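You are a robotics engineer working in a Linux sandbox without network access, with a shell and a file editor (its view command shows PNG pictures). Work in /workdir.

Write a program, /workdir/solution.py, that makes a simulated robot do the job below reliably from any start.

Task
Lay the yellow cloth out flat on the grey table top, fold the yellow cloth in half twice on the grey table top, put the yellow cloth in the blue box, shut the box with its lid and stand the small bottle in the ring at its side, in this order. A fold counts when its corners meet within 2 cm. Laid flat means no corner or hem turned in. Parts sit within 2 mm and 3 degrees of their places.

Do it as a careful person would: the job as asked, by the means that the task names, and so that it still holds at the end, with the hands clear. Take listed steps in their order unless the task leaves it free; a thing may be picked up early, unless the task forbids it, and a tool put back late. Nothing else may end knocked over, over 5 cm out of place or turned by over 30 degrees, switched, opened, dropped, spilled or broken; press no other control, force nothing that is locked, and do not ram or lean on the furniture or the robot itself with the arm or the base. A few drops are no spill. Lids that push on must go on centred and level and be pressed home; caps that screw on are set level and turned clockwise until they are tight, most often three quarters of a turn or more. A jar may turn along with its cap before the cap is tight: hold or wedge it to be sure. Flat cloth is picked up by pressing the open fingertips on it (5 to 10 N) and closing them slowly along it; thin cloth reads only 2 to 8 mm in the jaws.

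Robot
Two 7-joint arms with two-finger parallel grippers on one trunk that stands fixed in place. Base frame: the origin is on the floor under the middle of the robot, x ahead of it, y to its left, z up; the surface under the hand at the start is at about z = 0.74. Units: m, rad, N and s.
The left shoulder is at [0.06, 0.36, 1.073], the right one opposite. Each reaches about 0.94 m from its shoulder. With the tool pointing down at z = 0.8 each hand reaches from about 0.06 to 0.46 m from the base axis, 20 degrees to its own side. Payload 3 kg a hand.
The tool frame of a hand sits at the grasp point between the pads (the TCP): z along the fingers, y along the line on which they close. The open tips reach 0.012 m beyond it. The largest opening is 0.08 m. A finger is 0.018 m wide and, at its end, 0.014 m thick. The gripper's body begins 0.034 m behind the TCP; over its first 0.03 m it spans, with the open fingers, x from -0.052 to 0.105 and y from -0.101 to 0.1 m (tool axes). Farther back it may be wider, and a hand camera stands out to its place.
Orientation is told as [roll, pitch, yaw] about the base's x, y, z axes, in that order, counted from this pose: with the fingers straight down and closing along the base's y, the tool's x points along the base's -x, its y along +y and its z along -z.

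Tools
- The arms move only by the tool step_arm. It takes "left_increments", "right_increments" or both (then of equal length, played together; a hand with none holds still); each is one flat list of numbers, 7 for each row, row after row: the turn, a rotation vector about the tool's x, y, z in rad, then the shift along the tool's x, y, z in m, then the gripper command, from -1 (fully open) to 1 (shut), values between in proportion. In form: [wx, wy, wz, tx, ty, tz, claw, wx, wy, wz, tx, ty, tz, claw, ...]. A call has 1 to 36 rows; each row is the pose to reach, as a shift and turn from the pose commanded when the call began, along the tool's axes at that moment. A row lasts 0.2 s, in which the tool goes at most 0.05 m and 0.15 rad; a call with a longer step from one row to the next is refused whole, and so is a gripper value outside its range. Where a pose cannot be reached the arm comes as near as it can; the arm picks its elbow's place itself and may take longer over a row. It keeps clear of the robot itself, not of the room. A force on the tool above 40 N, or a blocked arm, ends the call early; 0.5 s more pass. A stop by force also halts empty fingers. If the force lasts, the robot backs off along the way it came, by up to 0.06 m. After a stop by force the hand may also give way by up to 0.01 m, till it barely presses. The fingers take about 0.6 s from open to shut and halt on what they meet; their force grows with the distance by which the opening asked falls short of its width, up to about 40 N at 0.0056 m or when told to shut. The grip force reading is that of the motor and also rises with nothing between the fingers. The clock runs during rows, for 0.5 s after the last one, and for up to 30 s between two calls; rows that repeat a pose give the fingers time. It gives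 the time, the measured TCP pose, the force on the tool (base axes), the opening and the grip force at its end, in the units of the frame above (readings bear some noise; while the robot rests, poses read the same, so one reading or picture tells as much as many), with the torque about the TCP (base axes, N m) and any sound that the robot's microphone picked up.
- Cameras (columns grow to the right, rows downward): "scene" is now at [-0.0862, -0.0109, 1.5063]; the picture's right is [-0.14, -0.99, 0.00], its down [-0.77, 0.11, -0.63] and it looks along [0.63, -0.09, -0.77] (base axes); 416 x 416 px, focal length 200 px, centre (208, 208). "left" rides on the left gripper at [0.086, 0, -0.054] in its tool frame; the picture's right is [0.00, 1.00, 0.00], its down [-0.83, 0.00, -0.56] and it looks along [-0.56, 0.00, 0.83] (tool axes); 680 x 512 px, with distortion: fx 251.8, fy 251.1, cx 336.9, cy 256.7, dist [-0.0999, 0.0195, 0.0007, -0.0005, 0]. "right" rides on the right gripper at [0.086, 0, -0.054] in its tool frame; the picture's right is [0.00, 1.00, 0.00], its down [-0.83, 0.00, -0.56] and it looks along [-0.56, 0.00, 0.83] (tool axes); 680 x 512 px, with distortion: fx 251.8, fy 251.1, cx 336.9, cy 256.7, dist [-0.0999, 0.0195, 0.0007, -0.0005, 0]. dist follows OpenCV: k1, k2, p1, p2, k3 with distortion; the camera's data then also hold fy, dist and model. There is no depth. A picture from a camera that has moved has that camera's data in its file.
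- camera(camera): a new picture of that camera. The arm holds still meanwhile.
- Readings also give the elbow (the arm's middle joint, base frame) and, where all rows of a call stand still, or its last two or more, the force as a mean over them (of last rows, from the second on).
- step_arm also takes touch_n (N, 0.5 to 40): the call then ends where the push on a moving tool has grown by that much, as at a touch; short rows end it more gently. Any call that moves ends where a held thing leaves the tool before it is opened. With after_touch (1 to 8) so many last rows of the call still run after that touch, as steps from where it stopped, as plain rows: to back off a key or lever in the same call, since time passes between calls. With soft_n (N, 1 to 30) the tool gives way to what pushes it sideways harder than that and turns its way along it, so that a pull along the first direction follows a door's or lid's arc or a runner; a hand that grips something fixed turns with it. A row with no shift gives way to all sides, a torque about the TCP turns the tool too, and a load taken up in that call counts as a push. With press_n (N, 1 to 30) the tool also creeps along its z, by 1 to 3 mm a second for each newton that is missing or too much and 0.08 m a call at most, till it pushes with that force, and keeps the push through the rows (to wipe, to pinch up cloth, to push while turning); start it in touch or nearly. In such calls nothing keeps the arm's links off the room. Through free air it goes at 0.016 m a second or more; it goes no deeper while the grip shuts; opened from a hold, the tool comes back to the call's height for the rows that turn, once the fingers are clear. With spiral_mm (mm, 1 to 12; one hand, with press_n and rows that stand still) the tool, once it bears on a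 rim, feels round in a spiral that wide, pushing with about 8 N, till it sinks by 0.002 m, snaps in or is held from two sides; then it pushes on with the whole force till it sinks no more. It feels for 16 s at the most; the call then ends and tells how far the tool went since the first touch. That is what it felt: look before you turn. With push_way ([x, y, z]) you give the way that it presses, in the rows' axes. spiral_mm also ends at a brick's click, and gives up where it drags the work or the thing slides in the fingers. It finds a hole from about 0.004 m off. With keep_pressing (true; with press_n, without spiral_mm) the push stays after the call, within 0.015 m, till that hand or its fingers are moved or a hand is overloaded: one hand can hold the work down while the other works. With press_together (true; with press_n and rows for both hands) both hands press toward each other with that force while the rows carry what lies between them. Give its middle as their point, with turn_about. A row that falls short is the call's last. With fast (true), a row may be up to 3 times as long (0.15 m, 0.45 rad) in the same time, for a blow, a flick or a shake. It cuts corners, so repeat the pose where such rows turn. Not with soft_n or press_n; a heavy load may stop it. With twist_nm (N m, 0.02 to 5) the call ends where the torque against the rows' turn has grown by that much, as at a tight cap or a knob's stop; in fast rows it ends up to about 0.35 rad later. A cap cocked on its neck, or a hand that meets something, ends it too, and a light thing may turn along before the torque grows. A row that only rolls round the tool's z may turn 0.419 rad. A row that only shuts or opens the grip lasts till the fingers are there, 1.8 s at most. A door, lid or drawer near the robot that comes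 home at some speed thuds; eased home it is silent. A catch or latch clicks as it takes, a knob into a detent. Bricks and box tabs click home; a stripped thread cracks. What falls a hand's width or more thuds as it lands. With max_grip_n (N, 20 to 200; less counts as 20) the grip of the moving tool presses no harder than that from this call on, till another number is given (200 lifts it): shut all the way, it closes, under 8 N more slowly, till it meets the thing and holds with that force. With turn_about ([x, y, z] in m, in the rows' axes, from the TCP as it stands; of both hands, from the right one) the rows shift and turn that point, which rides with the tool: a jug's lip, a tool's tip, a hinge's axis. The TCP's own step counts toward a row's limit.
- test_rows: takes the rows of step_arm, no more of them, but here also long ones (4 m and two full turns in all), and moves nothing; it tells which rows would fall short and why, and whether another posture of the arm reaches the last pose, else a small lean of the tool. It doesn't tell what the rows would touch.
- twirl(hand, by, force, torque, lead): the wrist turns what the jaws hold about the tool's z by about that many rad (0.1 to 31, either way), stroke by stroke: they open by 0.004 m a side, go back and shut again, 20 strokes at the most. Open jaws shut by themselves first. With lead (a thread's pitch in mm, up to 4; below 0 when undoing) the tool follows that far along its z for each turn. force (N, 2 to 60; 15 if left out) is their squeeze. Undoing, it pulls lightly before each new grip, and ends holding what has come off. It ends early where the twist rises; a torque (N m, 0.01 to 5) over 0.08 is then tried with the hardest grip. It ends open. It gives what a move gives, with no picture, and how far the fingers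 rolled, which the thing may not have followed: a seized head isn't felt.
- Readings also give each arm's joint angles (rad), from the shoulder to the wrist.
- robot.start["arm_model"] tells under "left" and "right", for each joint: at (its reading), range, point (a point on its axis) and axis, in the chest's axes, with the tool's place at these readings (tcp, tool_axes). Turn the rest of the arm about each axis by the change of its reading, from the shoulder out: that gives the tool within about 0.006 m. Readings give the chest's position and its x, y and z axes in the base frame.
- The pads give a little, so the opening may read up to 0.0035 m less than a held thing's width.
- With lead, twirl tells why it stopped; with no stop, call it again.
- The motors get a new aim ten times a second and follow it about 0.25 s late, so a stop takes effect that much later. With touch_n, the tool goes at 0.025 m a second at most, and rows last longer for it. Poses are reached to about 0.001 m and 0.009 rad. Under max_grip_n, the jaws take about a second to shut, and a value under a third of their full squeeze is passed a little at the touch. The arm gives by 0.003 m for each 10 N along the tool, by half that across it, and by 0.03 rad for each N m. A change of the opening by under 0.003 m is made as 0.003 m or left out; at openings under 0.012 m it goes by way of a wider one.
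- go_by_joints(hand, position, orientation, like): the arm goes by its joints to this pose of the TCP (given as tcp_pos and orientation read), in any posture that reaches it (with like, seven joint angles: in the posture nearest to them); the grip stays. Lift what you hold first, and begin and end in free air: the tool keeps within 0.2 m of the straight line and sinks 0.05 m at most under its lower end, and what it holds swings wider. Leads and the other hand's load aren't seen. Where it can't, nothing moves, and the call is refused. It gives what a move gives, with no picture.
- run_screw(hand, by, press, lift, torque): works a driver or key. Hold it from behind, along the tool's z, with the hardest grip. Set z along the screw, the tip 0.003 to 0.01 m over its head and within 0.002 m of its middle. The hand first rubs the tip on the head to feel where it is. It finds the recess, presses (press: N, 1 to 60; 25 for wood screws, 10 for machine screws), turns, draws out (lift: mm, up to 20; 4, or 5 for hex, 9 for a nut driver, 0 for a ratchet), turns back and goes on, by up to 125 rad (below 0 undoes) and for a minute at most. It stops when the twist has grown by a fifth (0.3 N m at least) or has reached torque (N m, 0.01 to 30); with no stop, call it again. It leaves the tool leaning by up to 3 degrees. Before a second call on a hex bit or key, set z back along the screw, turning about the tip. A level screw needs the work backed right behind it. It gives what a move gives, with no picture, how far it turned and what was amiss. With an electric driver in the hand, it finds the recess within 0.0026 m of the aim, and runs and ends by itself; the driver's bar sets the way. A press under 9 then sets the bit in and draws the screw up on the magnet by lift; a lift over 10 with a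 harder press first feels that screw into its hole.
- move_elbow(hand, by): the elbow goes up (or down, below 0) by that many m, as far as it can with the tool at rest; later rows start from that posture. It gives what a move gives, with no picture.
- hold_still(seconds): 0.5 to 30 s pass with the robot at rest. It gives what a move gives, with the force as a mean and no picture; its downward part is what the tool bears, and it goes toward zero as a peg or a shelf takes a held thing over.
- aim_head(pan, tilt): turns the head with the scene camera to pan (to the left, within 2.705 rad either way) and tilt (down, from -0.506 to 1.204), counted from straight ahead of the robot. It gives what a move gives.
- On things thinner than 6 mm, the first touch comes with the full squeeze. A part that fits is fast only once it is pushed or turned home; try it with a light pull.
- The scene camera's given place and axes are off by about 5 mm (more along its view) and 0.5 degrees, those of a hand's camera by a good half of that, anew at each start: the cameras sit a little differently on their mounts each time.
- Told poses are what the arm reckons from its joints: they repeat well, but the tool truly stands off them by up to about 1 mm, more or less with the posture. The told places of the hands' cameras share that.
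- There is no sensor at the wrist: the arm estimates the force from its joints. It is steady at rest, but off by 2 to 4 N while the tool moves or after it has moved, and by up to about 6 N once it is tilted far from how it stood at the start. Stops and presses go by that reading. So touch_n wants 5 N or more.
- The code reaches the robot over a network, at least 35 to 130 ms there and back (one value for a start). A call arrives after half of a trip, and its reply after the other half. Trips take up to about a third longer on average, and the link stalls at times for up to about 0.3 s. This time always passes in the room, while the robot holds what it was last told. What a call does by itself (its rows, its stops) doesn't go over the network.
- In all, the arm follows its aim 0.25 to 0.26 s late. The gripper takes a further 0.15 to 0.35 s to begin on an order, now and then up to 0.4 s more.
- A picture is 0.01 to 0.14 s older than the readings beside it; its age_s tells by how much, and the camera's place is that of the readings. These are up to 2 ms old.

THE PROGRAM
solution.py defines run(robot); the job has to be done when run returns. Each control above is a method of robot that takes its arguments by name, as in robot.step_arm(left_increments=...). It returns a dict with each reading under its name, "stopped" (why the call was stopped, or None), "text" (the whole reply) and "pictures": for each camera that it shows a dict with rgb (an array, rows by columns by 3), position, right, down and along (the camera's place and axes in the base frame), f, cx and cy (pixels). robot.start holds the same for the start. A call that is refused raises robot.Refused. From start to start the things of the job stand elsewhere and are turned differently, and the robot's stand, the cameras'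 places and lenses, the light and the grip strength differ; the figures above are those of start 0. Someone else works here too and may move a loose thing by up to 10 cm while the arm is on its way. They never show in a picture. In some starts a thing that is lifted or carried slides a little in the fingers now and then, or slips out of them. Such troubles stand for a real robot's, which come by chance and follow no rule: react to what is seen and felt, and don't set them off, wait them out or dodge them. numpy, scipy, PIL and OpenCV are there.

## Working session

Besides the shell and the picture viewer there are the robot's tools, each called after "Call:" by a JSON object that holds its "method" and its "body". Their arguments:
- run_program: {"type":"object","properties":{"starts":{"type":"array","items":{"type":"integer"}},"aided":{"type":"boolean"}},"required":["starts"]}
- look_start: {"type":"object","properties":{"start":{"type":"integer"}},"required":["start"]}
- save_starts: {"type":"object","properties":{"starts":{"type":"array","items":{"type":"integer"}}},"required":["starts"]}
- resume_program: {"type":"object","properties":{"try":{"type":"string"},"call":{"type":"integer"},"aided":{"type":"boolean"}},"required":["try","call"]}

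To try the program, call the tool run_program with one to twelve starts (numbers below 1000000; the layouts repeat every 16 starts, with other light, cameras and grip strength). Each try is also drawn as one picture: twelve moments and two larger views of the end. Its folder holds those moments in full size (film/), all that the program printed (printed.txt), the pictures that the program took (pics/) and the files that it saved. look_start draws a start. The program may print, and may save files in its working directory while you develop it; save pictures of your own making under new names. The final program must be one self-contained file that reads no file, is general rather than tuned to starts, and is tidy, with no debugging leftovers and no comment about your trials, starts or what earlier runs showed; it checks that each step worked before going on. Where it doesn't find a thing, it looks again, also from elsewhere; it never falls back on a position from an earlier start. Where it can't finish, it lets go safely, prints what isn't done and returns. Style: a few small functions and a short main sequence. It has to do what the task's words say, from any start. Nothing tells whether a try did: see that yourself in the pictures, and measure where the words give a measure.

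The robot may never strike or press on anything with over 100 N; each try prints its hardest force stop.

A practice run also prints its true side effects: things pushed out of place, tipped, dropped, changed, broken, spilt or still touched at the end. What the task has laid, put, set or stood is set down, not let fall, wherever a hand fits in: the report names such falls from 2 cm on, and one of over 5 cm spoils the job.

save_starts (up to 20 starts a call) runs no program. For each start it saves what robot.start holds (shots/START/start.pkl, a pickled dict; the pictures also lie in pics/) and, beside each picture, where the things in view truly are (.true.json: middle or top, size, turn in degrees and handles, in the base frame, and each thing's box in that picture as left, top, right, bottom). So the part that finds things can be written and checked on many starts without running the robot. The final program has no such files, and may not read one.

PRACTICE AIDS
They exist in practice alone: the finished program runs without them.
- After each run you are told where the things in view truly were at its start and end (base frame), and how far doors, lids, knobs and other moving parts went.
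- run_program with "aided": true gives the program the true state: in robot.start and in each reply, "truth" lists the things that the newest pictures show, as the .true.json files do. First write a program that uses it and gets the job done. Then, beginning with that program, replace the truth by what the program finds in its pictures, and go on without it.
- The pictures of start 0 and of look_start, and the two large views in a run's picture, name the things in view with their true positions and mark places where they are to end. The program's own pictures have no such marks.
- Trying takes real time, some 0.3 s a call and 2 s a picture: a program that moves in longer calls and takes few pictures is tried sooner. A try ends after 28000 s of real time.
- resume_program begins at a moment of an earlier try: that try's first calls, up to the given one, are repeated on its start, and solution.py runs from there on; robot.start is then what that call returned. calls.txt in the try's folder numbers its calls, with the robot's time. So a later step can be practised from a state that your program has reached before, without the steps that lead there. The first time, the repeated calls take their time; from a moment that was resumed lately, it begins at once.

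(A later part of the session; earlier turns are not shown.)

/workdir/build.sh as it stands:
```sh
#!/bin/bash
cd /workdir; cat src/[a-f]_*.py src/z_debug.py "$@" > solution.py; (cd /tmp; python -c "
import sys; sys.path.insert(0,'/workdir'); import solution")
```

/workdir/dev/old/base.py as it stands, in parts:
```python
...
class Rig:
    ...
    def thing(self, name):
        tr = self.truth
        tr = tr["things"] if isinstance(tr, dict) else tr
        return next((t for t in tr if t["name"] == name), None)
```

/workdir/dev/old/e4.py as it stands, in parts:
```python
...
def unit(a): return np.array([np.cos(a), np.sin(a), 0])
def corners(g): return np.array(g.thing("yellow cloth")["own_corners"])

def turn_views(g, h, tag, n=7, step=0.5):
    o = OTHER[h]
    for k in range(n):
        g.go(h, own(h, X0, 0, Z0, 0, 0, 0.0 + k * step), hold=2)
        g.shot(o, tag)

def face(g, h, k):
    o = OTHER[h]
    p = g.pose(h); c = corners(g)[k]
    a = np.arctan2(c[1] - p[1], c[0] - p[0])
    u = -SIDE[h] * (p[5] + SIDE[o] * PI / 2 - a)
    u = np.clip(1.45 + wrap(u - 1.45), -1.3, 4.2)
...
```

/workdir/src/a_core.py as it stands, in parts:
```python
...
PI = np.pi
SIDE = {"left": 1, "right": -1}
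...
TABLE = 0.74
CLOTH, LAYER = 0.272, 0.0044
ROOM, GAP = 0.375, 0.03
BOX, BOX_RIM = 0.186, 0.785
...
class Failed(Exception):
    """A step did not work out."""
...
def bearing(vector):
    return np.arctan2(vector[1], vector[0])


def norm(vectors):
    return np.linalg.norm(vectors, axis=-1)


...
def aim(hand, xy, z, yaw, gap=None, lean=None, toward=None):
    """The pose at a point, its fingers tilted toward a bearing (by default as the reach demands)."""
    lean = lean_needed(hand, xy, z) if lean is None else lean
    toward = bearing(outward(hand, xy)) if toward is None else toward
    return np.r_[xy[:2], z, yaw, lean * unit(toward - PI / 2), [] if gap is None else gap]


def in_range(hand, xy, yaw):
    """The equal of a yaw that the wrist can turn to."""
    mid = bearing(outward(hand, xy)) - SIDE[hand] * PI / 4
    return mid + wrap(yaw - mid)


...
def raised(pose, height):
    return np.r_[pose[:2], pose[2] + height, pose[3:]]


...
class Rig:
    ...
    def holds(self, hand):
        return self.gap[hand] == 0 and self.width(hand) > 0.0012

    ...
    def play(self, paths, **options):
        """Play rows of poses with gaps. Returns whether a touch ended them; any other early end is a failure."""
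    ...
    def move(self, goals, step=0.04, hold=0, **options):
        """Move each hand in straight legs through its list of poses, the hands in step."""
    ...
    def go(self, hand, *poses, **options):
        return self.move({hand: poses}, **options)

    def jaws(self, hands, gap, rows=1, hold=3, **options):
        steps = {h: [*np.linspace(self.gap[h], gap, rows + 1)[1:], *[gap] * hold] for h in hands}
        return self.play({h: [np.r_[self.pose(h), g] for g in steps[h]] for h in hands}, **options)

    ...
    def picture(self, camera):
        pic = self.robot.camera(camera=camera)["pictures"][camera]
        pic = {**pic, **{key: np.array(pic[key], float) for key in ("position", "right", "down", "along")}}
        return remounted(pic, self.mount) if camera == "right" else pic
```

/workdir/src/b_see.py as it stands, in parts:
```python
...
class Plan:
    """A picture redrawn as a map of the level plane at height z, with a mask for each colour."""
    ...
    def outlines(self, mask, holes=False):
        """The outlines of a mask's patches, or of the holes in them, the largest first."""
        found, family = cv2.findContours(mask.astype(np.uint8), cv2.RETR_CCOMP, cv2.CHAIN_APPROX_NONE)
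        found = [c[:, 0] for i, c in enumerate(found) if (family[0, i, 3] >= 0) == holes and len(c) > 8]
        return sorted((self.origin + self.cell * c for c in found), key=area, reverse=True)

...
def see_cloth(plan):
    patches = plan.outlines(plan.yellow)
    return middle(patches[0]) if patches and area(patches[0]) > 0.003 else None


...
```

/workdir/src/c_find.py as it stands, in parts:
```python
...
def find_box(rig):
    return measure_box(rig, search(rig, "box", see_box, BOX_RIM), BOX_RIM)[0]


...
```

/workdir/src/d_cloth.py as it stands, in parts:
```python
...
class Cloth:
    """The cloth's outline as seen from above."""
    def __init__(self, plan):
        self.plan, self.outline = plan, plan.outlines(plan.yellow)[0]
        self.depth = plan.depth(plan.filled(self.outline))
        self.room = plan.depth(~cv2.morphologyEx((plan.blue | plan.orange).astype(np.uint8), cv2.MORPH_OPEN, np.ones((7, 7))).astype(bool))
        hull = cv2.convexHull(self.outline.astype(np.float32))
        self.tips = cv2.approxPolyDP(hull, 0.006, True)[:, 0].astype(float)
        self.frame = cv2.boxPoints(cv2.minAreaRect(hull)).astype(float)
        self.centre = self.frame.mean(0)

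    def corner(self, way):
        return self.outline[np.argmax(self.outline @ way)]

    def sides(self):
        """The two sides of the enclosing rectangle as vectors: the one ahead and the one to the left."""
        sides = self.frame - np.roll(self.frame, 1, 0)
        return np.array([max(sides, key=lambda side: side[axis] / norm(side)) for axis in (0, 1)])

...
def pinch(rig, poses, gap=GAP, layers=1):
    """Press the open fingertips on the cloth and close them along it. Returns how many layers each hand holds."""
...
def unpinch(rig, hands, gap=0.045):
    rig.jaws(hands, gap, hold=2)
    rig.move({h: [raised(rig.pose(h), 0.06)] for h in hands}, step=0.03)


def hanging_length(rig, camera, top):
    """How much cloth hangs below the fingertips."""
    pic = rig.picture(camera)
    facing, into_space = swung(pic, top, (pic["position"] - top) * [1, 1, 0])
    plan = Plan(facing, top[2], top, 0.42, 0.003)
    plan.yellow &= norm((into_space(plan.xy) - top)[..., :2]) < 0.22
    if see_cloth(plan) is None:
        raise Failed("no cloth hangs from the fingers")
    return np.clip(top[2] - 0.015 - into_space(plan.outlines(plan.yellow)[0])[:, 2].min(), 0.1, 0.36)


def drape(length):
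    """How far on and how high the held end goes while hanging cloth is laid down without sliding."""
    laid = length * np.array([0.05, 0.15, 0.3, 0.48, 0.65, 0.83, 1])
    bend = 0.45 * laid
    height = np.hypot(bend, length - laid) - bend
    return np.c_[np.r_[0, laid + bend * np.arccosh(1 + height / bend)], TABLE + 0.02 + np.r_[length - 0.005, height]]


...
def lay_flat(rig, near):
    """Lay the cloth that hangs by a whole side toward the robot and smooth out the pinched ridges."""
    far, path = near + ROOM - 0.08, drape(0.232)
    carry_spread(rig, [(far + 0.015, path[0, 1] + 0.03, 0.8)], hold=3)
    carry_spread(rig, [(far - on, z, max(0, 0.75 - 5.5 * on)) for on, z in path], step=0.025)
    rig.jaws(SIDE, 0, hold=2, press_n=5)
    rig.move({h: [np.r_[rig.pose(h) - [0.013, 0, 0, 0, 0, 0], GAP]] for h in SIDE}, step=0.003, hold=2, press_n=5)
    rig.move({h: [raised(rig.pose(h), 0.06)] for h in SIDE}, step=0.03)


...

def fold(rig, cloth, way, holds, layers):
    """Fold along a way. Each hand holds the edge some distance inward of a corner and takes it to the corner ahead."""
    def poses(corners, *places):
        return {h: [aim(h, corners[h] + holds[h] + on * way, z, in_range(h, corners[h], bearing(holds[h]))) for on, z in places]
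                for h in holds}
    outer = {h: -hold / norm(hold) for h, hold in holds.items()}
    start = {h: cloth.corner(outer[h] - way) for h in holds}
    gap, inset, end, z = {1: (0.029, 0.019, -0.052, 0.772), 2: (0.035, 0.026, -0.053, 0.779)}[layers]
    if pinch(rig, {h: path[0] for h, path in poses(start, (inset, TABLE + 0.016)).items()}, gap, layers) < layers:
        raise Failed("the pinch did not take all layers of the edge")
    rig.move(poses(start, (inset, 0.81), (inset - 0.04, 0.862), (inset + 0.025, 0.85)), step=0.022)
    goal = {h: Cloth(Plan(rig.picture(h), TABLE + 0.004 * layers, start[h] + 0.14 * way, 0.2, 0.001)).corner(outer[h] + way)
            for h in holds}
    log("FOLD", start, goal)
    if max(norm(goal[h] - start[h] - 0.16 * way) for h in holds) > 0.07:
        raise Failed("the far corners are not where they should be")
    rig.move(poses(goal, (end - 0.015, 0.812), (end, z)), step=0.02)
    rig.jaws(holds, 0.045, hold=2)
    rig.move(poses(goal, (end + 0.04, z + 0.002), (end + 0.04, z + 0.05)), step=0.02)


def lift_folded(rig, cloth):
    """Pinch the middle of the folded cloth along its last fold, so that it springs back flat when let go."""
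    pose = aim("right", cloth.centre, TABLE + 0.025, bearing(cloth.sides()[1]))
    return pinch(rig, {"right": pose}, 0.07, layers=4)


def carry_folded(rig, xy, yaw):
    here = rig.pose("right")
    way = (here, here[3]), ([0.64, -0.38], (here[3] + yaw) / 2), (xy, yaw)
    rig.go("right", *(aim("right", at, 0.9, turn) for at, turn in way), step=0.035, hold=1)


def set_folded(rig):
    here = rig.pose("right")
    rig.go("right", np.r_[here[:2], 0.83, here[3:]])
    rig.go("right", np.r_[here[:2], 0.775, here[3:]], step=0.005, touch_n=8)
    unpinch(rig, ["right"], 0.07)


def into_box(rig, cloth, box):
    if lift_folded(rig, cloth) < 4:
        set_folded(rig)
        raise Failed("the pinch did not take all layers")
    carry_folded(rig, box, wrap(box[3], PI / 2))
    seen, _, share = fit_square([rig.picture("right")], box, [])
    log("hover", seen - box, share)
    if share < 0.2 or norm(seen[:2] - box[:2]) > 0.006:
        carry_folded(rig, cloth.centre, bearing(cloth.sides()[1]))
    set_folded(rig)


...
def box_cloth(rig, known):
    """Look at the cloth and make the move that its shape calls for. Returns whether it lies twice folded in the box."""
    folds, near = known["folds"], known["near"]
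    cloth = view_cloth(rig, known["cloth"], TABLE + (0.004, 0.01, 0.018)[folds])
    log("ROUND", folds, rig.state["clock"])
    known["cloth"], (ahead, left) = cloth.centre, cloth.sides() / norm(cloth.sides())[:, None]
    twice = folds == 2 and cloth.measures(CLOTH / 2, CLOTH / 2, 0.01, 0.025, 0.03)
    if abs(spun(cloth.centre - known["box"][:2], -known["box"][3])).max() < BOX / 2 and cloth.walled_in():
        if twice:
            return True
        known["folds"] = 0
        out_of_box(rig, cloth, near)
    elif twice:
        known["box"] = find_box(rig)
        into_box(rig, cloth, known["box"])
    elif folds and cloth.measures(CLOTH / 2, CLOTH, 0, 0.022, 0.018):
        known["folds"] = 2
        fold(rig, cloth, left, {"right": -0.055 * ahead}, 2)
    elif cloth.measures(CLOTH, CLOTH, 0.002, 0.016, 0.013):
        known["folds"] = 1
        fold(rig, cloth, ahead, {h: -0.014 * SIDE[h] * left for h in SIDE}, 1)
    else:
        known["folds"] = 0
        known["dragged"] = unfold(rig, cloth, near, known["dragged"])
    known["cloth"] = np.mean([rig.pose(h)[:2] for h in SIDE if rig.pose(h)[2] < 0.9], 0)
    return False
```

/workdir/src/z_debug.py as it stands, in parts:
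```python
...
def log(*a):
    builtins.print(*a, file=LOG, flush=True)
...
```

```bash
cd /workdir && cat src/c_find.py src/e_rigid.py src/f_main.py src/z_debug.py
```

```text
# ---------------------------------------------------------------- finding things

STATIONS = [("right", 0.57, -0.55), ("right", 0.62, -0.15), ("right", 0.45, -0.68), ("right", 0.68, -0.68),
            ("right", 0.48, -0.3), ("left", 0.5, 0.3), ("left", 0.62, 0.08)]


def search(rig, name, see, z, stations=STATIONS):
    """Look over the table from one place after another until a thing is seen."""
    for hand, *xy in stations:
        rig.travel({hand: aim(hand, xy, 1.12, 0, 0.08, lean=0.25, toward=PI)})
        spot = see(Plan(rig.picture(hand), z))
        if spot is not None:
            return spot
    raise Failed(f"the {name} is nowhere to be seen")


def look_closely(rig, see, point, half=0.15):
    """The right camera's place, and where it sees a thing on the plane that faces it through a point."""
    pic = rig.picture("right")
    facing, into_space = swung(pic, point, pic["position"] - point)
    spot = see(Plan(facing, point[2], point, half, 0.0006))
    if spot is None:
        raise Failed("the thing is no longer where it was seen")
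    return pic["position"], into_space(spot)


def locate(rig, see, point, grip_at):
    """A thing's place in space, from two views on either side above the pose that would grip it."""
    total, weighted, rays = np.zeros((3, 3)), np.zeros(3), []
    for shift in (-0.05, 0.05):
        pose = grip_at(point + [0, 0, 0.12])
        pose[:3] += shift * axes(pose)[:, 1]
        rig.travel({"right": pose})
        eye, point = look_closely(rig, see, point)
        across = np.eye(3) - np.outer(point - eye, point - eye) / norm(point - eye) ** 2
        total, weighted, rays = total + across, weighted + across @ eye, rays + [(eye, across)]
    point = np.linalg.solve(total, weighted)
    if max(norm(across @ (point - eye)) for eye, across in rays) > 0.003 or not TABLE < point[2] < 0.88:
        raise Failed("two views of the thing disagree")
    return point


def find(rig, name, see, z, grip_at):
    return locate(rig, see, np.r_[search(rig, name, see, z), z], grip_at)


def measure_box(rig, xy, z):
    """The box's pose and its ring's middle from three views, which also calibrate the right camera."""
    for _ in range(2):
        pics, start = [], bearing(outward("right", xy))
        for turn, height in ((2.2, 0.19), (0.8, 0.14), (-0.6, 0.19)):
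            rig.travel({"right": aim("right", xy, z + height, start + turn, 0.08)})
            pics.append(rig.picture("right"))
        box, mount, share = fit_square(pics, np.r_[xy[:2], z], range(6, 12))
        log("box", box, mount, share)
        if share > 0.6 and norm(box[:2] - xy[:2]) < 0.03 and abs(mount[:3]).max() < 0.012:
            rig.mount = rig.mount + mount
            return box, fit_ring([remounted(pic, mount) for pic in pics], box)
        xy = box[:2]
    raise Failed("the box's outline is unclear")


def find_box(rig):
    return measure_box(rig, search(rig, "box", see_box, BOX_RIM), BOX_RIM)[0]


def survey(rig, known):
    """Find where the free part of the table begins, where the box stands and where the cloth lies."""
    rig.call("aim_head", pan=0, tilt=0.75)
    rig.park(*SIDE)
    known["near"] = search(rig, "laundry", see_laundry, 0.775, STATIONS[::-1])[0]
    known["box"] = find_box(rig)
    known.update(cloth=search(rig, "cloth", see_cloth, TABLE), folds=0, dragged=False)
    log("near", known["near"])
    return True


# ---------------------------------------------------------------- the lid and the bottle

def pick_up(rig, see, point, pose, size):
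    """Close the right hand on a located thing, making sure on the way down that it is still there."""
    rig.travel({"right": raised(pose, 0.05)})
    for height in (0.05, 0):
        touched = height == 0 and rig.go("right", pose, step=0.005, touch_n=8)
        if touched or norm(look_closely(rig, see, point, 0.06)[1] - point) > 0.008:
            raise Failed("the thing has moved")
    rig.jaws(["right"], 0, max_grip_n=40)
    if abs(rig.width("right") - size) > 0.005:
        release(rig)
        raise Failed("the grip missed")
    return rig.pose("right")


def lower(rig, pose, above):
    """Lower the load from above a pose until it touches; returns how far above the pose it stayed."""
    rig.go("right", raised(pose, above), step=0.03)
    rig.go("right", raised(pose, -0.012), step=0.002, touch_n=5)
    return rig.pose("right")[2] - pose[2]


def fit_in(rig, home, above, play):
    """Lower the load into its seat, feeling round for it if it lands on the rim."""
    if lower(rig, home, above) > play:
        rig.jaws(["right"], 0, hold=2, press_n=7, spiral_mm=5)
    log("high", rig.pose("right")[2] - home[2])
    if rig.pose("right")[2] - home[2] > play:
        raise Failed("it did not go home")


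def release(rig):
    rig.jaws(["right"], 0.055, rows=3, hold=2)
    here = rig.pose("right")
    rig.go("right", np.r_[here[:3] - 0.07 * axes(here)[:, 2], here[3:]], step=0.025)


def set_down(rig, pose, height=0.11):
    here = rig.pose("right")
    rig.go("right", raised(here, max(0, pose[2] + height - here[2])), raised(pose, height))
    lower(rig, pose, 0.03)
    release(rig)


def place(rig, grip, how, *where):
    """Put a gripped thing in its place and let go; if that fails, set it back where it was taken."""
    try:
        how(rig, grip, *where)
    except Failed:
        if rig.holds("right"):
            set_down(rig, grip)
        raise
    release(rig)


def knob_grip(point):
    """Far out the tool must lean; it then has its camera on the high side."""
    lean = lean_needed("right", point, point[2])
    yaw = bearing(outward("right", point)) + (PI if lean_needed("right", point, TABLE) > 0 else 0.5)
    return aim("right", point, point[2] + 0.001, yaw, 0.06, lean)


def moved_along(pose, held, goal):
    """The tool's pose that takes a held thing from one pose to another."""
    turn = axes(goal) @ axes(held).T
    return pose_of(goal[:3] + turn @ (pose[:3] - held[:3]), turn @ axes(pose), pose[3] + goal[3] - held[3])


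def lid_in_hand(rig, guess):
    lid, _, share = fit_square([rig.picture("right")], guess, [2, 4, 5])
    log("lid", lid, share)
    if share < 0.35:
        raise Failed("the lid's outline is unclear")
    return lid


def seat_lid(rig, grip, box):
    """Carry the gripped lid level to the box, see how it sits in the hand, and lower it in."""
    lid = lid_in_hand(rig, np.r_[grip[:2], LID_ON_TABLE])
    turn = bearing(outward("right", box)) + 0.5 - grip[3]
    yaw = lid[3] + turn + wrap(box[3] - lid[3] - turn, PI / 2)
    via = np.array([0.55, max(lid[1], box[1], -0.68)])
    way = [np.r_[lid[:2] + (via - lid[:2]) * min(1, 2 * t), 0.87, lid[3] + (yaw - lid[3]) * t, 0, 0] for t in np.linspace(0, 1, 5)]
    way += [np.r_[box[:2], z, yaw, 0, 0] for z in (0.87, LID_ON_BOX + 0.025)]
    rig.go("right", *(moved_along(grip, lid, goal) for goal in way), hold=1)
    pose = rig.pose("right")
    fit_in(rig, moved_along(pose, lid_in_hand(rig, moved_along(lid, grip, pose)), raised(way[-1], -0.025)), 0.01, 0.002)


def shut_box(rig, known):
    """One attempt to shut the box. A lid that lies askew on it is first taken back to the table."""
    knob = find(rig, "lid", see_knob, KNOB_Z, knob_grip)
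    log("knob", knob)
    if knob[2] > KNOB_Z + 0.008 and "lid" in known:
        pick_up(rig, see_knob, knob, knob_grip(knob), KNOB)
        set_down(rig, knob_grip(known["lid"]))
        return False
    known["lid"], known["box"] = knob, find_box(rig)
    place(rig, pick_up(rig, see_knob, knob, knob_grip(knob), KNOB), seat_lid, known["box"])
    home = np.r_[known["box"][:2], KNOB_Z + LID_ON_BOX - LID_ON_TABLE]
    off = locate(rig, see_knob, home, knob_grip) - home
    log("knob off", off)
    return norm(off[:2]) < 0.008 and abs(off[2]) < 0.004


def bottle_grip(point, by_wall=False):
    """The camera is on the open side; by the wall on the right, the hand also leans away from it."""
    pose = aim("right", point, point[2] - 0.015, -PI / 2, 0.06, max(0, lean_needed("right", point, point[2])))
    pose[4] -= 0.12 * (by_wall or point[1] < -0.78)
    return pose


def right_bottle(rig, cap):
    """Take the fallen bottle by its body, turn it cap up and stand it on the free part of the table."""
    rig.travel({"right": bottle_grip(cap + [0, 0.02, 0.18])})
    plan = Plan(rig.picture("right"), cap[2], cap, 0.09, 0.001)
    body = np.dstack(np.meshgrid(np.linspace(0.02, 0.07, 20), np.linspace(-0.013, 0.013, 14)))
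    foot = max(np.linspace(-PI, PI, 180), key=lambda way: plan.at(plan.rgb.min(2), cap[:2] + spun(body, way)).mean())
    pose = aim("right", cap[:2] + 0.027 * unit(foot), cap[2] + 0.002, in_range("right", cap, foot), 0.05, 0.4, foot)
    log("lying", foot, pose)
    grip = pick_up(rig, see_cap, cap, pose, BOTTLE)
    rig.go("right", raised(grip, 0.9 - grip[2]), aim("right", [0.66, -0.4], 0.9, PI, lean=0.3))
    set_down(rig, aim("right", [0.73, -0.38], CAP_Z - 0.027, PI, lean=PI / 2 - 0.4), 0.06)


def insert_bottle(rig, grip, cap, ring):
    along = axes(grip)[:2, 1]
    foot = cap[:2] + along * ((grip[:2] - cap[:2]) @ along)
    home = np.r_[grip[:3] + np.r_[ring - foot, CAP_IN_RING - cap[2]], grip[3:]]
    rig.go("right", raised(grip, home[2] + 0.08 - grip[2]), raised(home, 0.08), raised(home, 0.05), step=0.03)
    fit_in(rig, home, 0.04, 0.01)


def stand_bottle(rig, known):
    """One attempt to stand the bottle in the ring. Returns whether it was already seen to stand there."""
    cap = find(rig, "bottle", see_cap, CAP_Z, bottle_grip)
    lid = search(rig, "lid", see_knob, KNOB_Z + LID_ON_BOX - LID_ON_TABLE)
    box, ring = measure_box(rig, lid, LID_ON_BOX)
    log("cap", cap, ring, box)
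    if norm(cap[:2] - ring) < 0.006 and abs(cap[2] - CAP_IN_RING) < 0.005:
        return True
    floor = LID_ON_BOX if abs(spun(cap[:2] - box[:2], -box[3])).max() < BOX / 2 else TABLE
    if cap[2] < floor + 0.045:
        right_bottle(rig, cap)
    else:
        place(rig, pick_up(rig, see_cap, cap, bottle_grip(cap, ring[1] < -0.78), BOTTLE), insert_bottle, cap, ring)
    return False


# ---------------------------------------------------------------- the job

def let_go(rig):
    """Lower whatever is held until it touches, open the hands and take them clear."""
    try:
        for hand in SIDE:
            if rig.holds(hand):
                rig.go(hand, raised(rig.pose(hand), 0.775 - rig.pose(hand)[2]), step=0.005, touch_n=6)
        shut = [hand for hand in SIDE if rig.gap[hand] == 0]
        if shut:
            unpinch(rig, shut, 0.055)
        rig.park(*SIDE)
    except Failed as why:
        print("While letting go:", why)


def persist(rig, attempt, known, tries):
    """Repeat an attempt until it reports its step as done."""
    for _ in range(tries):
        try:
            if attempt(rig, known):
                return True
        except Failed as why:
            print(f"{attempt.__name__}: {why}")
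            let_go(rig)
    return False


def run(robot):
    rig, known = Rig(robot), {}
    steps = [("survey the table", survey, 4),
             ("lay the cloth flat, fold it twice and put it in the box", box_cloth, 40),
             ("shut the box", shut_box, 8),
             ("stand the bottle in the ring", stand_bottle, 10)]
    while steps and persist(rig, steps[0][1], known, steps[0][2]):
        steps.pop(0)
    let_go(rig)
    print("Not done: " + "; ".join(name for name, *_ in steps) if steps else "All done.")


# ---- DEBUG
import pickle, builtins, sys, time
LOG = open("log.txt", "w")
def log(*a):
    builtins.print(*a, file=LOG, flush=True)
np.set_printoptions(precision=4, suppress=True, linewidth=220)
def _caller():
    f = sys._getframe(2); names = []
    while f and len(names) < 4:
        n = f.f_code.co_name
        if n not in ("move", "go", "play", "jaws", "_play", "_say", "travel", "<lambda>", "<listcomp>", "<dictcomp>", "picture", "_picture") : names.append(n)
        if n == "run": break
        f = f.f_back
    return names
_init0, _play0 = Rig.__init__, Rig.play
def _init(self, robot):
    _init0(self, robot); self.n = 0; self.truth = robot.start.get("truth"); self.calls = 0
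def _thing(self, name):
    tr = self.truth
    if not tr: return None
    tr = tr["things"] if isinstance(tr, dict) else tr
    return next((t for t in tr if t["name"] == name), None)
def _play(self, paths, **kw):
    try:
        return _play0(self, paths, **kw)
    finally:
        _say(self, paths)
def _say(self, paths):
    s = self.state; r = s["stopped"]
    out = []
    for h, w in paths.items():
        err = norm(self.pose(h)[:3] - w[-1][:3])
        out.append(f"{h[0].upper()} {self.pose(h).round(3)} F={s[h+'_contact_force']} w={s[h+'_grip_width']} gf={s[h+'_grip_force']:.0f} E={np.round(s[h+'_elbow'],2)} q={np.round(s[h+'_joint angles'],1)}" + (f" SHORT {err:.3f}" if err > 0.012 and not r else ""))
    snd = [l for l in s["text"].split("\n") if "sound" in l.lower() or "heard" in l.lower()]
    log("t=%.1f" % s["clock"], _caller()[0], *out, "STOP " + r[:90] if r else "", *snd)
def _picture(self, camera, tag=None):
    r = self.robot.camera(camera=camera)
    pic = r["pictures"][camera]
    pic = {**pic, **{key: np.array(pic[key], float) for key in ("position", "right", "down", "along")}}
    self.n += 1
    if camera == "right": pic = remounted(pic, self.mount)
    tag = tag or "-".join(_caller()[:2][::-1])
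    self.truth = r.get("truth")
    pickle.dump(dict(pic=pic, truth=self.truth, pose={h: self.pose(h) for h in SIDE}, mount=self.mount, state={k: v for k, v in self.state.items() if k not in ("pictures", "arm_model")}), open(f"s{self.n:03d}_{camera}_{tag}.pkl", "wb"))
    t = self.thing("yellow cloth")
    log("  shot", self.n, camera, tag, *([t["own_corners"], t["lies_open"]] if t else []))
    return pic
Rig.__init__, Rig.play, Rig.picture, Rig.thing = _init, _play, _picture, _thing

def print(*a):
    log("PRINT", *a); builtins.print(*a)

def variant():
    L = open("/tmp/queue").read().split("\n"); open("/tmp/queue", "w").write("\n".join(L[1:])); log("VARIANT", L[0]); return L[0]
```

```bash
cd /workdir && cat dev/e28.py dev/e29.py; cat dev/res.sh dev/sum.sh; ls dev
```

```text
def err(g, tag):
    c = np.array(g.thing("yellow cloth")["own_corners"]) * 1000
    if tag == 0:
        d = c[:, :2] - c[:, :2].mean(0)
        g.order = [int(np.argmax(d @ w)) for w in ([-1, -1], [1, -1], [1, 1], [-1, 1])]; return
    c = c[g.order]
    if tag == 1: log("ERR1 T-B right", (c[0] - c[1]).round(), "left", (c[3] - c[2]).round())
    else: log("ERR2 Ttop Btop Bbot Tbot", *(c - [*c[2:, :2].mean(0), 740]).round().astype(int), "max", norm(c[:, None, :2] - c[:, :2]).max().round())

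def fold(rig, cloth, way, holds, layers, gap, inset, end, z, wide=0.045, sweep=0.06, shift=(0, 0), back=0.04, top=0.85):
    def poses(corners, *places):
        return {h: [aim(h, corners[h] + holds[h] + on * way, z, in_range(h, corners[h], bearing(holds[h]) + PI * (layers - 1)), *gap) for on, z, *gap in places]
                for h in holds}
    outer = {h: -hold / norm(hold) for h, hold in holds.items()}
    start = {h: cloth.corner(outer[h] - way) for h in holds}
    pinch(rig, {h: path[0] for h, path in poses(start, (inset, TABLE + 0.016)).items()}, gap, layers)
    rig.move(poses(start, (inset, 0.81), (inset - back, top + 0.012), (inset + 0.025, top)), step=0.022)
    goal = {h: Cloth(Plan(rig.picture(h, "mid"), TABLE + 0.004 * layers, start[h] + 0.18 * way, 0.06, 0.001)).corner(outer[h] + way) + shift
            for h in holds}
    log("FOLD", start, goal)
    rig.move(poses(goal, (end - 0.015, 0.812), (end, z)), step=0.02)
    rig.jaws(holds, 0.02, hold=2)
    rig.move(poses(goal, (end + 0.02, z, wide), (end + sweep, z), (end + sweep + 0.01, z + 0.05)), step=0.012)

def run(robot):
    g = Rig(robot); V, W = eval(variant())
    c = view_cloth(g, np.array([0.73, 0])); err(g, 0)
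    ahead, left = c.sides() / norm(c.sides())[:, None]
    fold(g, c, ahead, {h: -0.014 * SIDE[h] * left for h in SIDE}, 1, **{**dict(gap=0.034, inset=0.022, end=-0.062, z=0.774, shift=(0, 0.007)), **V})
    c = view_cloth(g, np.array([0.7, 0]), 0.75); c.measures(CLOTH, CLOTH, 0, 0, 0); err(g, 1)
    ahead, left = c.sides() / norm(c.sides())[:, None]
    fold(g, c, left, {"right": -W.pop("hold", 0.055) * ahead}, 2, **{**dict(gap=0.044, inset=0.027, end=-0.06, z=0.783, shift=(-0.005, 0)), **W})
    c = view_cloth(g, c.centre, 0.758); c.measures(CLOTH, CLOTH, 0, 0, 0); err(g, 2)
def err(g, tag):
    c = np.array(g.thing("yellow cloth")["own_corners"])[[1, 0, 3, 2]] * 1000
    log("ERR", tag, *(c - [*c[2:, :2].mean(0), 740]).round().astype(int), "max", norm(c[:, None, :2] - c[:, :2]).max().round())

def carry(rig, cloth, x=0.0, y=0.0, turn=0.0, gap=0.08, press=5, top=0.88):
    ahead, left = cloth.sides() / norm(cloth.sides())[:, None]; h = "right"
    pinch(rig, {h: aim(h, cloth.centre + x * ahead + y * left, TABLE + 0.025, bearing(ahead) + turn)}, gap, 4)
    here = rig.pose(h)
    rig.go(h, np.r_[here[:2], top, here[3:]], np.r_[here[0], here[1] - 0.1, top, here[3:]], np.r_[here[:2], top, here[3:]], step=0.03, hold=3)
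    rig.picture(h, "side"); err(rig, "lifted")
    rig.go(h, np.r_[here[:2], 0.83, here[3:]])
    rig.go(h, np.r_[here[:2], 0.775, here[3:]], step=0.005, touch_n=8)
    rig.picture(h, "side"); err(rig, "down")
    if press:
        rig.jaws([h], 0, hold=4, press_n=press)
        rig.jaws([h], gap, rows=6, hold=2, press_n=press)
        rig.go(h, raised(rig.pose(h), 0.06), step=0.03)
    else:
        unpinch(rig, [h], gap)

def run(robot):
    g = Rig(robot)
    c = view_cloth(g, np.array([0.7, -0.02]), 0.758); err(g, "pack")
    for V in eval(variant()):
        try: carry(g, c, **V)
        except Failed as e: print(e); let_go(g)
        c = view_cloth(g, c.centre, 0.758); c.measures(CLOTH, CLOTH, 0, 0, 0); err(g, "after")
#!/bin/bash
for r in "$@"; do d=$(ls -d /workdir/runs/${r}*); echo "== $r"; awk '/ pinch /{p=$0; next} p{s=""; while(match(p,/w=[0-9.]+ gf=[0-9]+/)){s=s" "substr(p,RSTART,RLENGTH); p=substr(p,RSTART+RLENGTH)}; print "pinch" s; p=""} /^(VARIANT|ERR|measures|PRINT)/{print}' $d/log.txt | sed -E 's/ +/ /g; s/\[ /[/g' | cut -c1-150; done
#!/bin/bash
r=$1; shift
for s in "$@"; do echo "== $s"; grep -E "^(${K:-near|DRAG|SPREAD|PRINT|FOLD})" /workdir/runs/${r}_start$s/log.txt | sed -E "s/array//g; s/ +/ /g; s/\[ /[/g; s/'//g" | cut -c1-${W:-100}; done
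colstat.py
e10.py
e11.py
e12.py
e13.py
e14.py
e15.py
e16.py
e17.py
e18.py
e19.py
e20.py
e21.py
e22.py
e23.py
e24.py
e25.py
e26.py
e27.py
e28.py
e29.py
e8.py
e9.py
folds.py
kin.py
lg.sh
lib.py
mont.py
old
packs.py
pinches.py
pinchpics.py
res.sh
show.py
side.py
sum.sh
t1.py
t2.py
t3.py
t4.py
t5.py
t6.py
views.py
vis.py
```

```bash
cd /workdir && cp -r src src_bak_0240 && python - <<'E'
import re
p='src/a_core.py'; s=open(p).read()
s=s.replace("ROOM, GAP = 0.375, 0.03","ROOM, GAP = 0.375, 0.042")
open(p,'w').write(s)
p='src/d_cloth.py'; s=open(p).read()
s=s.replace("""        self.plan, self.outline = plan, plan.outlines(plan.yellow)[0]
""","""        if see_cloth(plan) is None:
            raise Failed("the cloth is not where it should be")
        self.plan, self.outline = plan, plan.outlines(plan.yellow)[0]
""")
a=s.index("def fold(rig"); b=s.index("def carry_folded")
s=s[:a]+'''def fold(rig, cloth, way, holds, layers):
    """Fold along a way. Each hand holds the edge some distance inward of a corner and takes it to the corner ahead.

    It is set down short of that corner; the opening fingers then roll the pinched hem out over the rest of the way.
    """
    def poses(corners, *places):
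        return {h: [aim(h, corners[h] + hold + on * way, z, in_range(h, corners[h], bearing(hold) + PI * (layers - 1)), *gap)
                    for on, z, *gap in places] for h, hold in holds.items()}
    outer = {h: -hold / norm(hold) for h, hold in holds.items()}
    start = {h: cloth.corner(outer[h] - way) for h in holds}
    gap, end, z, shift = {1: (0.034, -0.062, 0.774, [0, 0.007]), 2: (0.048, -0.069, 0.783, [-0.005, 0])}[layers]
    inset = gap / 2 + 0.005
    if pinch(rig, {h: path[0] for h, path in poses(start, (inset, TABLE + 0.016)).items()}, gap, layers) < layers:
        smooth_out(rig, holds, gap)
        return False
    rig.move(poses(start, (inset, 0.81), (inset - 0.04, 0.862), (inset + 0.025, 0.85)), step=0.022)
    goal = {h: Cloth(Plan(rig.picture(h), TABLE + 0.004 * layers, start[h] + 0.18 * way, 0.07, 0.001)).corner(outer[h] + way) + shift
            for h in holds}
    log("FOLD", start, goal)
    if max(norm(goal[h] - start[h] - 0.18 * way) for h in holds) > 0.06:
        raise Failed("the far corners are not where they should be")
    rig.move(poses(goal, (end - 0.015, 0.812), (end, z)), step=0.02)
    rig.jaws(holds, 0.02, hold=2)
    rig.move(poses(goal, (end + 0.02, z, 0.045), (end + 0.06, z), (end + 0.07, z + 0.05)), step=0.012)
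    return True


def lift_folded(rig, cloth):
    """Pinch the middle of the folded cloth along its last fold, so that it springs back flat when let go."""
    pose = aim("right", cloth.centre, TABLE + 0.025, bearing(cloth.sides()[0]))
    return pinch(rig, {"right": pose}, 0.08, layers=4)


'''+s[b:]
s=s.replace('''def hanging_length(''','''def smooth_out(rig, hands, gap, shift=0.0):
    """Undo a pinch: press the fingertips down and open them along the cloth, the hands shifting ahead meanwhile."""
    rig.jaws(hands, 0, hold=6, press_n=5)
    end = {h: np.r_[rig.pose(h) + [shift, 0, 0, 0, 0, 0], gap] for h in hands}
    rig.play({h: [*np.linspace(np.r_[rig.pose(h), 0], end[h], 7)[1:], end[h], end[h]] for h in hands}, press_n=5)
    rig.move({h: [raised(rig.pose(h), 0.06)] for h in hands}, step=0.03)


def hanging_length(''')
s=s.replace('''    rig.jaws(SIDE, 0, hold=2, press_n=5)
    rig.move({h: [np.r_[rig.pose(h) - [0.013, 0, 0, 0, 0, 0], GAP]] for h in SIDE}, step=0.003, hold=2, press_n=5)
    rig.move({h: [raised(rig.pose(h), 0.06)] for h in SIDE}, step=0.03)
''','''    smooth_out(rig, SIDE, GAP, 0.002 - GAP / 2)
''')
s=s.replace("drape(0.232)","drape(CLOTH - GAP - 0.01)")
s=s.replace('''    unpinch(rig, ["right"], 0.07)
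''','''    smooth_out(rig, ["right"], 0.08)
''')
s=s.replace("carry_folded(rig, cloth.centre, bearing(cloth.sides()[1]))","carry_folded(rig, cloth.centre, bearing(cloth.sides()[0]))")
s=s.replace('''    known["cloth"], (ahead, left) = cloth.centre, cloth.sides() / norm(cloth.sides())[:, None]
''','''    known["cloth"], (ahead, left) = np.array([near + 0.14, 0]), cloth.sides() / norm(cloth.sides())[:, None]
''')
s=s.replace('''        known["box"] = find_box(rig)
        into_box(rig, cloth, known["box"])
''','''        known["box"] = find_box(rig)
        into_box(rig, cloth, known["box"])
        known["cloth"] = rig.pose("right")[:2]
''')
s=s.replace('''    known["cloth"] = np.mean([rig.pose(h)[:2] for h in SIDE if rig.pose(h)[2] < 0.9], 0)
''','')
open(p,'w').write(s)
E
sed -n '/^def into_box/,$p' src/d_cloth.py; K="near|DRAG|SPREAD|PRINT|FOLD|EDGE" dev/sum.sh 035 0 1 | head -90
```

```text
def into_box(rig, cloth, box):
    if lift_folded(rig, cloth) < 4:
        set_folded(rig)
        raise Failed("the pinch did not take all layers")
    carry_folded(rig, box, wrap(box[3], PI / 2))
    seen, _, share = fit_square([rig.picture("right")], box, [])
    log("hover", seen - box, share)
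    if share < 0.2 or norm(seen[:2] - box[:2]) > 0.006:
        carry_folded(rig, cloth.centre, bearing(cloth.sides()[0]))
    set_folded(rig)


def out_of_box(rig, cloth, near):
    lift_folded(rig, cloth)
    carry_folded(rig, [near + 0.1, -0.1], 0)
    set_folded(rig)


def box_cloth(rig, known):
    """Look at the cloth and make the move that its shape calls for. Returns whether it lies twice folded in the box."""
    folds, near = known["folds"], known["near"]
    cloth = view_cloth(rig, known["cloth"], TABLE + (0.004, 0.01, 0.018)[folds])
    log("ROUND", folds, rig.state["clock"])
    known["cloth"], (ahead, left) = np.array([near + 0.14, 0]), cloth.sides() / norm(cloth.sides())[:, None]
    twice = folds == 2 and cloth.measures(CLOTH / 2, CLOTH / 2, 0.01, 0.025, 0.03)
    if abs(spun(cloth.centre - known["box"][:2], -known["box"][3])).max() < BOX / 2 and cloth.walled_in():
        if twice:
            return True
        known["folds"] = 0
        out_of_box(rig, cloth, near)
    elif twice:
        known["box"] = find_box(rig)
        into_box(rig, cloth, known["box"])
        known["cloth"] = rig.pose("right")[:2]
    elif folds and cloth.measures(CLOTH / 2, CLOTH, 0, 0.022, 0.018):
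        known["folds"] = 2
        fold(rig, cloth, left, {"right": -0.055 * ahead}, 2)
    elif cloth.measures(CLOTH, CLOTH, 0.002, 0.016, 0.013):
        known["folds"] = 1
        fold(rig, cloth, ahead, {h: -0.014 * SIDE[h] * left for h in SIDE}, 1)
    else:
        known["folds"] = 0
        known["dragged"] = unfold(rig, cloth, near, known["dragged"])
    return False
== 0
near 0.5700000000000001
EDGE inf False False
PRINT box_cloth: the pinch caught no cloth
EDGE inf False False
DRAG right 1 0.341 [0.4397 -0.4882 0.756 -0.3899 0.0704 0.2084] -2.5863452148904638
EDGE 2.12 False False
PRINT box_cloth: the pinch caught no cloth
EDGE 4.17 True False
PRINT box_cloth: what was held left the fingers
EDGE 4.06 True False
PRINT box_cloth: what was held left the fingers
EDGE 2.29 False False
SPREAD 1 True 0.238 0.249
EDGE 2.47 True False
DRAG right 1 0.294 [0.795 -0.149 0.756 -0.4789 0. -0. ] -2.0497440989255535
EDGE 1.06 True False
SPREAD 1 True 0.235 0.244
EDGE 0.57 False True
PRINT box_cloth: the pinch caught no cloth
EDGE 0.54 False True
SPREAD 2 True 0.246 0.25
EDGE 0.5 False True
SPREAD 1 True 0.247 0.253
EDGE 0.77 True True
SPREAD 1 True 0.242 0.244
FOLD {left: ([0.5986, 0.1359]), right: ([0.5986, -0.1391])} {left: ([0.7606, 0.1339]), right: ([0.76
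PRINT box_cloth: the pinch did not take all layers of the edge
EDGE 1.14 True False
PRINT box_cloth: what was held left the fingers
EDGE 0.74 False False
DRAG right 1 0.353 [0.7441 -0.139 0.756 0.8198 0. -0. ] -0.7509996814131241
EDGE 2.28 True True
PRINT box_cloth: what was held left the fingers
EDGE 2.05 True True
PRINT box_cloth: the pinch caught no cloth
PRINT While letting go: what was held left the fingers
EDGE 3.4 False True
SPREAD 1 True 0.188 0.189
EDGE inf False False
DRAG right 2 0.333 [0.8013 -0.1227 0.756 0.1417 0. -0. ] -1.4290527656231968
EDGE 0.5 False False
PRINT box_cloth: what was held left the fingers
EDGE 0.29 False False
SPREAD 2 True 0.242 0.246
EDGE 0.77 True True
SPREAD 1 True 0.243 0.244
FOLD {left: ([0.5936, 0.1342]), right: ([0.5996, -0.1378])} {left: ([0.7545, 0.1343]), right: ([0.76
PRINT box_cloth: the pinch did not take all layers of the edge
EDGE 0.91 True False
PRINT box_cloth: the pinch caught no cloth
EDGE 0.52 False False
DRAG right 1 0.271 [0.6551 -0.121 0.756 -0.5689 0. -0. ] -2.1397256278177883
EDGE 1.45 True False
PRINT box_cloth: what was held left the fingers
EDGE 1.9 True False
SPREAD 1 False 0.241 0.289
EDGE inf False True
PRINT box_cloth: the pinch caught no cloth
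EDGE inf False True
PRINT box_cloth: the pinch caught no cloth
EDGE 4.92 True True
PRINT box_cloth: what was held left the fingers
EDGE 4.85 True True
PRINT box_cloth: the pinch caught no cloth
EDGE 0.81 True True
SPREAD 1 True 0.24 0.245
EDGE 1.14 True True
SPREAD 1 True 0.245 0.254
EDGE 0.79 True True
SPREAD 1 True 0.248 0.263
EDGE 1.97 True True
SPREAD 1 True 0.254 0.272
EDGE 0.63 True True
SPREAD 1 True 0.246 0.245
FOLD {left: ([0.5954, 0.1302]), right: ([0.5924, -0.1368])} {left: ([0.7513, 0.1387]), right: ([0.76
EDGE 0.66 True False
DRAG right 1 0.275 [0.6513 -0.1184 0.756 -0.8012 0. -0. ] -2.3720336101530575
PRINT Not done: lay the cloth flat, fold it twice and put it in the box; shut the box; stand the bot
== 1
near 0.5680000000000001
EDGE inf False False
PRINT box_cloth: the pinch caught no cloth
EDGE inf False False
PRINT box_cloth: the pinch caught no cloth
EDGE inf False False
PRINT box_cloth: the pinch caught no cloth
EDGE inf False False
PRINT box_cloth: what was held left the fingers
EDGE inf False False
```

```bash
cd /workdir && python - <<'E'
p='src/d_cloth.py'; s=open(p).read()
s=s.replace('''        known["folds"] = 2
        fold(rig, cloth, left, {"right": -0.055 * ahead}, 2)
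''','''        known["folds"] = 1 + fold(rig, cloth, left, {"right": -0.057 * ahead}, 2)
''')
s=s.replace('''        known["folds"] = 1
        fold(rig, cloth, ahead, {h: -0.014 * SIDE[h] * left for h in SIDE}, 1)
''','''        known["folds"] = 0 + fold(rig, cloth, ahead, {h: -0.014 * SIDE[h] * left for h in SIDE}, 1)
''')
s=s.replace('''    log("ROUND", folds, rig.state["clock"])
''','''    log("ROUND", folds, round(rig.state["clock"]), corners(rig))
''')
open(p,'w').write(s)
p='src/z_debug.py'; s=open(p).read()
s+='''
def corners(g):
    t = g.thing("yellow cloth")
    if not t: return ""
    c = np.array(t["own_corners"]) * 1000
    d = norm(c[:, None, :2] - c[:, :2])
    if d.max() < 90:
        c = c[np.argsort(-c[:, 2])]
        return "PACK %d " % d.max() + " ".join(str(v) for v in (c - [*c[2:, :2].mean(0), 740]).round().astype(int))
    pairs = sorted(d[np.triu_indices(4, 1)])
    if pairs[1] < 50: return "STRIP %d %d" % (pairs[0], pairs[1])
    return "open %s sides %s" % (t["lies_open"], np.round(pairs[:4]).astype(int))
'''
open(p,'w').write(s)
E
sed -i 's/box_cloth, 40)/box_cloth, 22)/' src/f_main.py; ./build.sh
```

```text
(no output)
```

Call:
{"method": "run_program", "body": {"starts": [0,1,3,7], "aided": true}}

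```text
start 0: the program ran to its end; ended at 1152 s after 609 calls; force stops 0; side effects: none; picture: runs/080_start0/film.png
truly, at the start (base frame, m): yellow cloth middle [0.488, -0.413, 0.758], its own corners [[0.465, -0.422, 0.743], [0.411, -0.499, 0.762], [0.557, -0.521, 0.744], [0.579, -0.337, 0.743]], 39% lying open; grey table top top [0.597, -0.203, 0.74], turned 90.0 degrees; cloth box top [0.375, -0.664, 0.744], turned -115.0 degrees; blue box middle [0.367, -0.68, 0.762], turned -115.0 degrees; blue lid middle [0.745, -0.683, 0.757], turned -16.0 degrees; small bottle middle [0.562, -0.783, 0.787], turned 96.0 degrees; folded orange t-shirt middle [0.449, -0.165, 0.771], turned -89.0 degrees; folded orange t-shirt middle [0.452, -0.16, 0.75], turned -91.0 degrees; orange t-shirt middle [0.474, 0.234, 0.766], its own corners (two of the hem, then the upper outer ends) [[0.492, 0.227, 0.741], [0.458, 0.285, 0.741], [0.436, 0.321, 0.745], [0.54, 0.161, 0.741]], the middle of its top edge [0.474, 0.349, 0.741], 24% lying open
truly, at the end (base frame, m): yellow cloth middle [0.374, -0.663, 0.759], its own corners [[0.459, -0.649, 0.764], [0.433, -0.651, 0.747], [0.441, -0.649, 0.747], [0.466, -0.638, 0.751]], 26% lying open; grey table top top [0.597, -0.203, 0.74], turned 90.0 degrees; cloth box top [0.374, -0.667, 0.744], turned -114.0 degrees; blue box middle [0.367, -0.684, 0.762], turned -114.0 degrees; blue lid middle [0.375, -0.668, 0.796], turned -24.0 degrees; orange t-shirt middle [0.474, 0.234, 0.766], its own corners (two of the hem, then the upper outer ends) [[0.492, 0.227, 0.741], [0.458, 0.285, 0.741], [0.436, 0.321, 0.745], [0.54, 0.161, 0.741]], the middle of its top edge [0.474, 0.349, 0.741], 24% lying open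; folded orange t-shirt middle [0.449, -0.165, 0.771], turned -89.0 degrees; folded orange t-shirt middle [0.452, -0.16, 0.75], turned -91.0 degrees
shut_box: the thing is no longer where it was seen
stand_bottle: stopped in row 3 (right hand): it sank and bears again, or is held from two sides
stand_bottle: the ring is not in view
stand_bottle: the ring is not in view
stand_bottle: the ring is not in view
stand_bottle: the ring is not in view
stand_bottle: the ring is not in view
stand_bottle: the ring is not in view
stand_bottle: the ring is not in view
stand_bottle: the ring is not in view
Not done: stand the bottle in the ring

start 1: the program ran to its end; ended at 985 s after 546 calls; force stops 0; side effects: none; picture: runs/080_start1/film.png
truly, at the start (base frame, m): yellow cloth middle [0.488, -0.363, 0.758], its own corners [[0.465, -0.372, 0.743], [0.411, -0.449, 0.762], [0.557, -0.471, 0.744], [0.579, -0.287, 0.743]], 39% lying open; grey table top top [0.597, -0.153, 0.74], turned 90.0 degrees; cloth box top [0.382, -0.667, 0.744], turned -94.0 degrees; blue box middle [0.381, -0.685, 0.762], turned -94.0 degrees; blue lid middle [0.738, -0.51, 0.757], turned 63.0 degrees; small bottle middle [0.55, -0.825, 0.787], turned -90.0 degrees; folded orange t-shirt middle [0.449, -0.115, 0.771], turned -89.0 degrees; folded orange t-shirt middle [0.452, -0.11, 0.75], turned -91.0 degrees
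truly, at the end (base frame, m): grey table top top [0.597, -0.153, 0.74], turned 90.0 degrees; cloth box top [0.382, -0.667, 0.744], turned -94.0 degrees; blue box middle [0.381, -0.686, 0.762], turned -94.0 degrees; blue lid middle [0.383, -0.666, 0.796], turned -4.0 degrees; small bottle middle [0.321, -0.775, 0.791], turned -90.0 degrees; orange t-shirt middle [0.474, 0.284, 0.766], its own corners (two of the hem, then the upper outer ends) [[0.492, 0.277, 0.741], [0.458, 0.335, 0.741], [0.436, 0.371, 0.745], [0.54, 0.211, 0.741]], the middle of its top edge [0.474, 0.399, 0.741], 24% lying open; folded orange t-shirt middle [0.449, -0.115, 0.771], turned -89.0 degrees; folded orange t-shirt middle [0.452, -0.11, 0.75], turned -91.0 degrees
box_cloth: what was held left the fingers
box_cloth: the pinch caught no cloth
shut_box: the box is nowhere to be seen
shut_box: the box is nowhere to be seen
stand_bottle: the ring is not in view
stand_bottle: the ring is not in view
stand_bottle: the ring is not in view
stand_bottle: the ring is not in view
stand_bottle: the ring is not in view
stand_bottle: the ring is not in view
stand_bottle: the ring is not in view
stand_bottle: the ring is not in view
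stand_bottle: the ring is not in view
Not done: stand the bottle in the ring

start 3: the program ran to its end; ended at 488 s after 242 calls; force stops 0; side effects: none; picture: runs/080_start3/film.png
truly, at the start (base frame, m): yellow cloth middle [0.538, -0.363, 0.758], its own corners [[0.515, -0.372, 0.743], [0.461, -0.449, 0.762], [0.607, -0.471, 0.744], [0.629, -0.287, 0.743]], 39% lying open; grey table top top [0.647, -0.153, 0.74], turned 90.0 degrees; cloth box top [0.438, -0.69, 0.744], turned 82.0 degrees; blue box middle [0.44, -0.671, 0.762], turned 82.0 degrees; blue lid middle [0.754, -0.641, 0.757], turned -69.0 degrees; small bottle middle [0.646, -0.792, 0.787], turned -4.0 degrees; folded orange t-shirt middle [0.499, -0.115, 0.771], turned -89.0 degrees; folded orange t-shirt middle [0.502, -0.11, 0.75], turned -91.0 degrees; filament spool middle [-0.17, -0.723, 0.881], turned -112.0 degrees
truly, at the end (base frame, m): yellow cloth middle [0.435, -0.691, 0.76], its own corners [[0.493, -0.675, 0.747], [0.511, -0.642, 0.763], [0.521, -0.644, 0.747], [0.486, -0.623, 0.747]], 26% lying open; grey table top top [0.647, -0.153, 0.74], turned 90.0 degrees; cloth box top [0.438, -0.69, 0.744], turned 82.0 degrees; blue box middle [0.441, -0.672, 0.762], turned 82.0 degrees; blue lid middle [0.438, -0.69, 0.796], turned -99.0 degrees; small bottle middle [0.509, -0.588, 0.791], turned -4.0 degrees; orange t-shirt middle [0.524, 0.284, 0.766], its own corners (two of the hem, then the upper outer ends) [[0.542, 0.277, 0.741], [0.508, 0.335, 0.741], [0.486, 0.371, 0.745], [0.59, 0.211, 0.741]], the middle of its top edge [0.524, 0.399, 0.741], 24% lying open; folded orange t-shirt middle [0.499, -0.115, 0.771], turned -89.0 degrees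; folded orange t-shirt middle [0.502, -0.11, 0.75], turned -91.0 degrees
stand_bottle: the ring is not in view
All done.

start 7: the program ran to its end; ended at 631 s after 342 calls; force stops 0; side effects: none; picture: runs/080_start7/film.png
truly, at the start (base frame, m): yellow cloth middle [0.542, -0.427, 0.755], its own corners [[0.513, -0.442, 0.743], [0.546, -0.55, 0.745], [0.654, -0.518, 0.743], [0.613, -0.342, 0.743]], 46% lying open; grey table top top [0.597, -0.203, 0.74], turned 90.0 degrees; cloth box top [0.365, -0.699, 0.744], turned -85.0 degrees; blue box middle [0.367, -0.717, 0.762], turned -85.0 degrees; blue lid middle [0.641, -0.644, 0.757], turned -12.0 degrees; small bottle middle [0.575, -0.817, 0.787], turned 84.0 degrees; folded orange t-shirt middle [0.449, -0.165, 0.771], turned -89.0 degrees; folded orange t-shirt middle [0.452, -0.16, 0.75], turned -91.0 degrees; orange t-shirt middle [0.474, 0.234, 0.766], its own corners (two of the hem, then the upper outer ends) [[0.492, 0.227, 0.741], [0.458, 0.285, 0.741], [0.436, 0.321, 0.745], [0.54, 0.161, 0.741]], the middle of its top edge [0.474, 0.349, 0.741], 24% lying open
truly, at the end (base frame, m): yellow cloth middle [0.371, -0.699, 0.759], its own corners [[0.423, -0.638, 0.751], [0.419, -0.664, 0.746], [0.437, -0.636, 0.769], [0.428, -0.622, 0.749]], 26% lying open; grey table top top [0.597, -0.203, 0.74], turned 90.0 degrees; cloth box top [0.365, -0.699, 0.744], turned -85.0 degrees; blue box middle [0.367, -0.717, 0.762], turned -85.0 degrees; blue lid middle [0.365, -0.699, 0.796], turned 6.0 degrees; orange t-shirt middle [0.474, 0.234, 0.766], its own corners (two of the hem, then the upper outer ends) [[0.492, 0.227, 0.741], [0.458, 0.285, 0.741], [0.436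, 0.321, 0.745], [0.54, 0.161, 0.741]], the middle of its top edge [0.474, 0.349, 0.741], 24% lying open; folded orange t-shirt middle [0.449, -0.165, 0.771], turned -89.0 degrees; folded orange t-shirt middle [0.452, -0.16, 0.75], turned -91.0 degrees
box_cloth: what was held left the fingers
stand_bottle: the ring is not in view
stand_bottle: the ring is not in view
stand_bottle: the ring is not in view
stand_bottle: the ring is not in view
stand_bottle: the ring is not in view
stand_bottle: the ring is not in view
stand_bottle: the ring is not in view
stand_bottle: the ring is not in view
stand_bottle: the ring is not in view
Not done: stand the bottle in the ring
```

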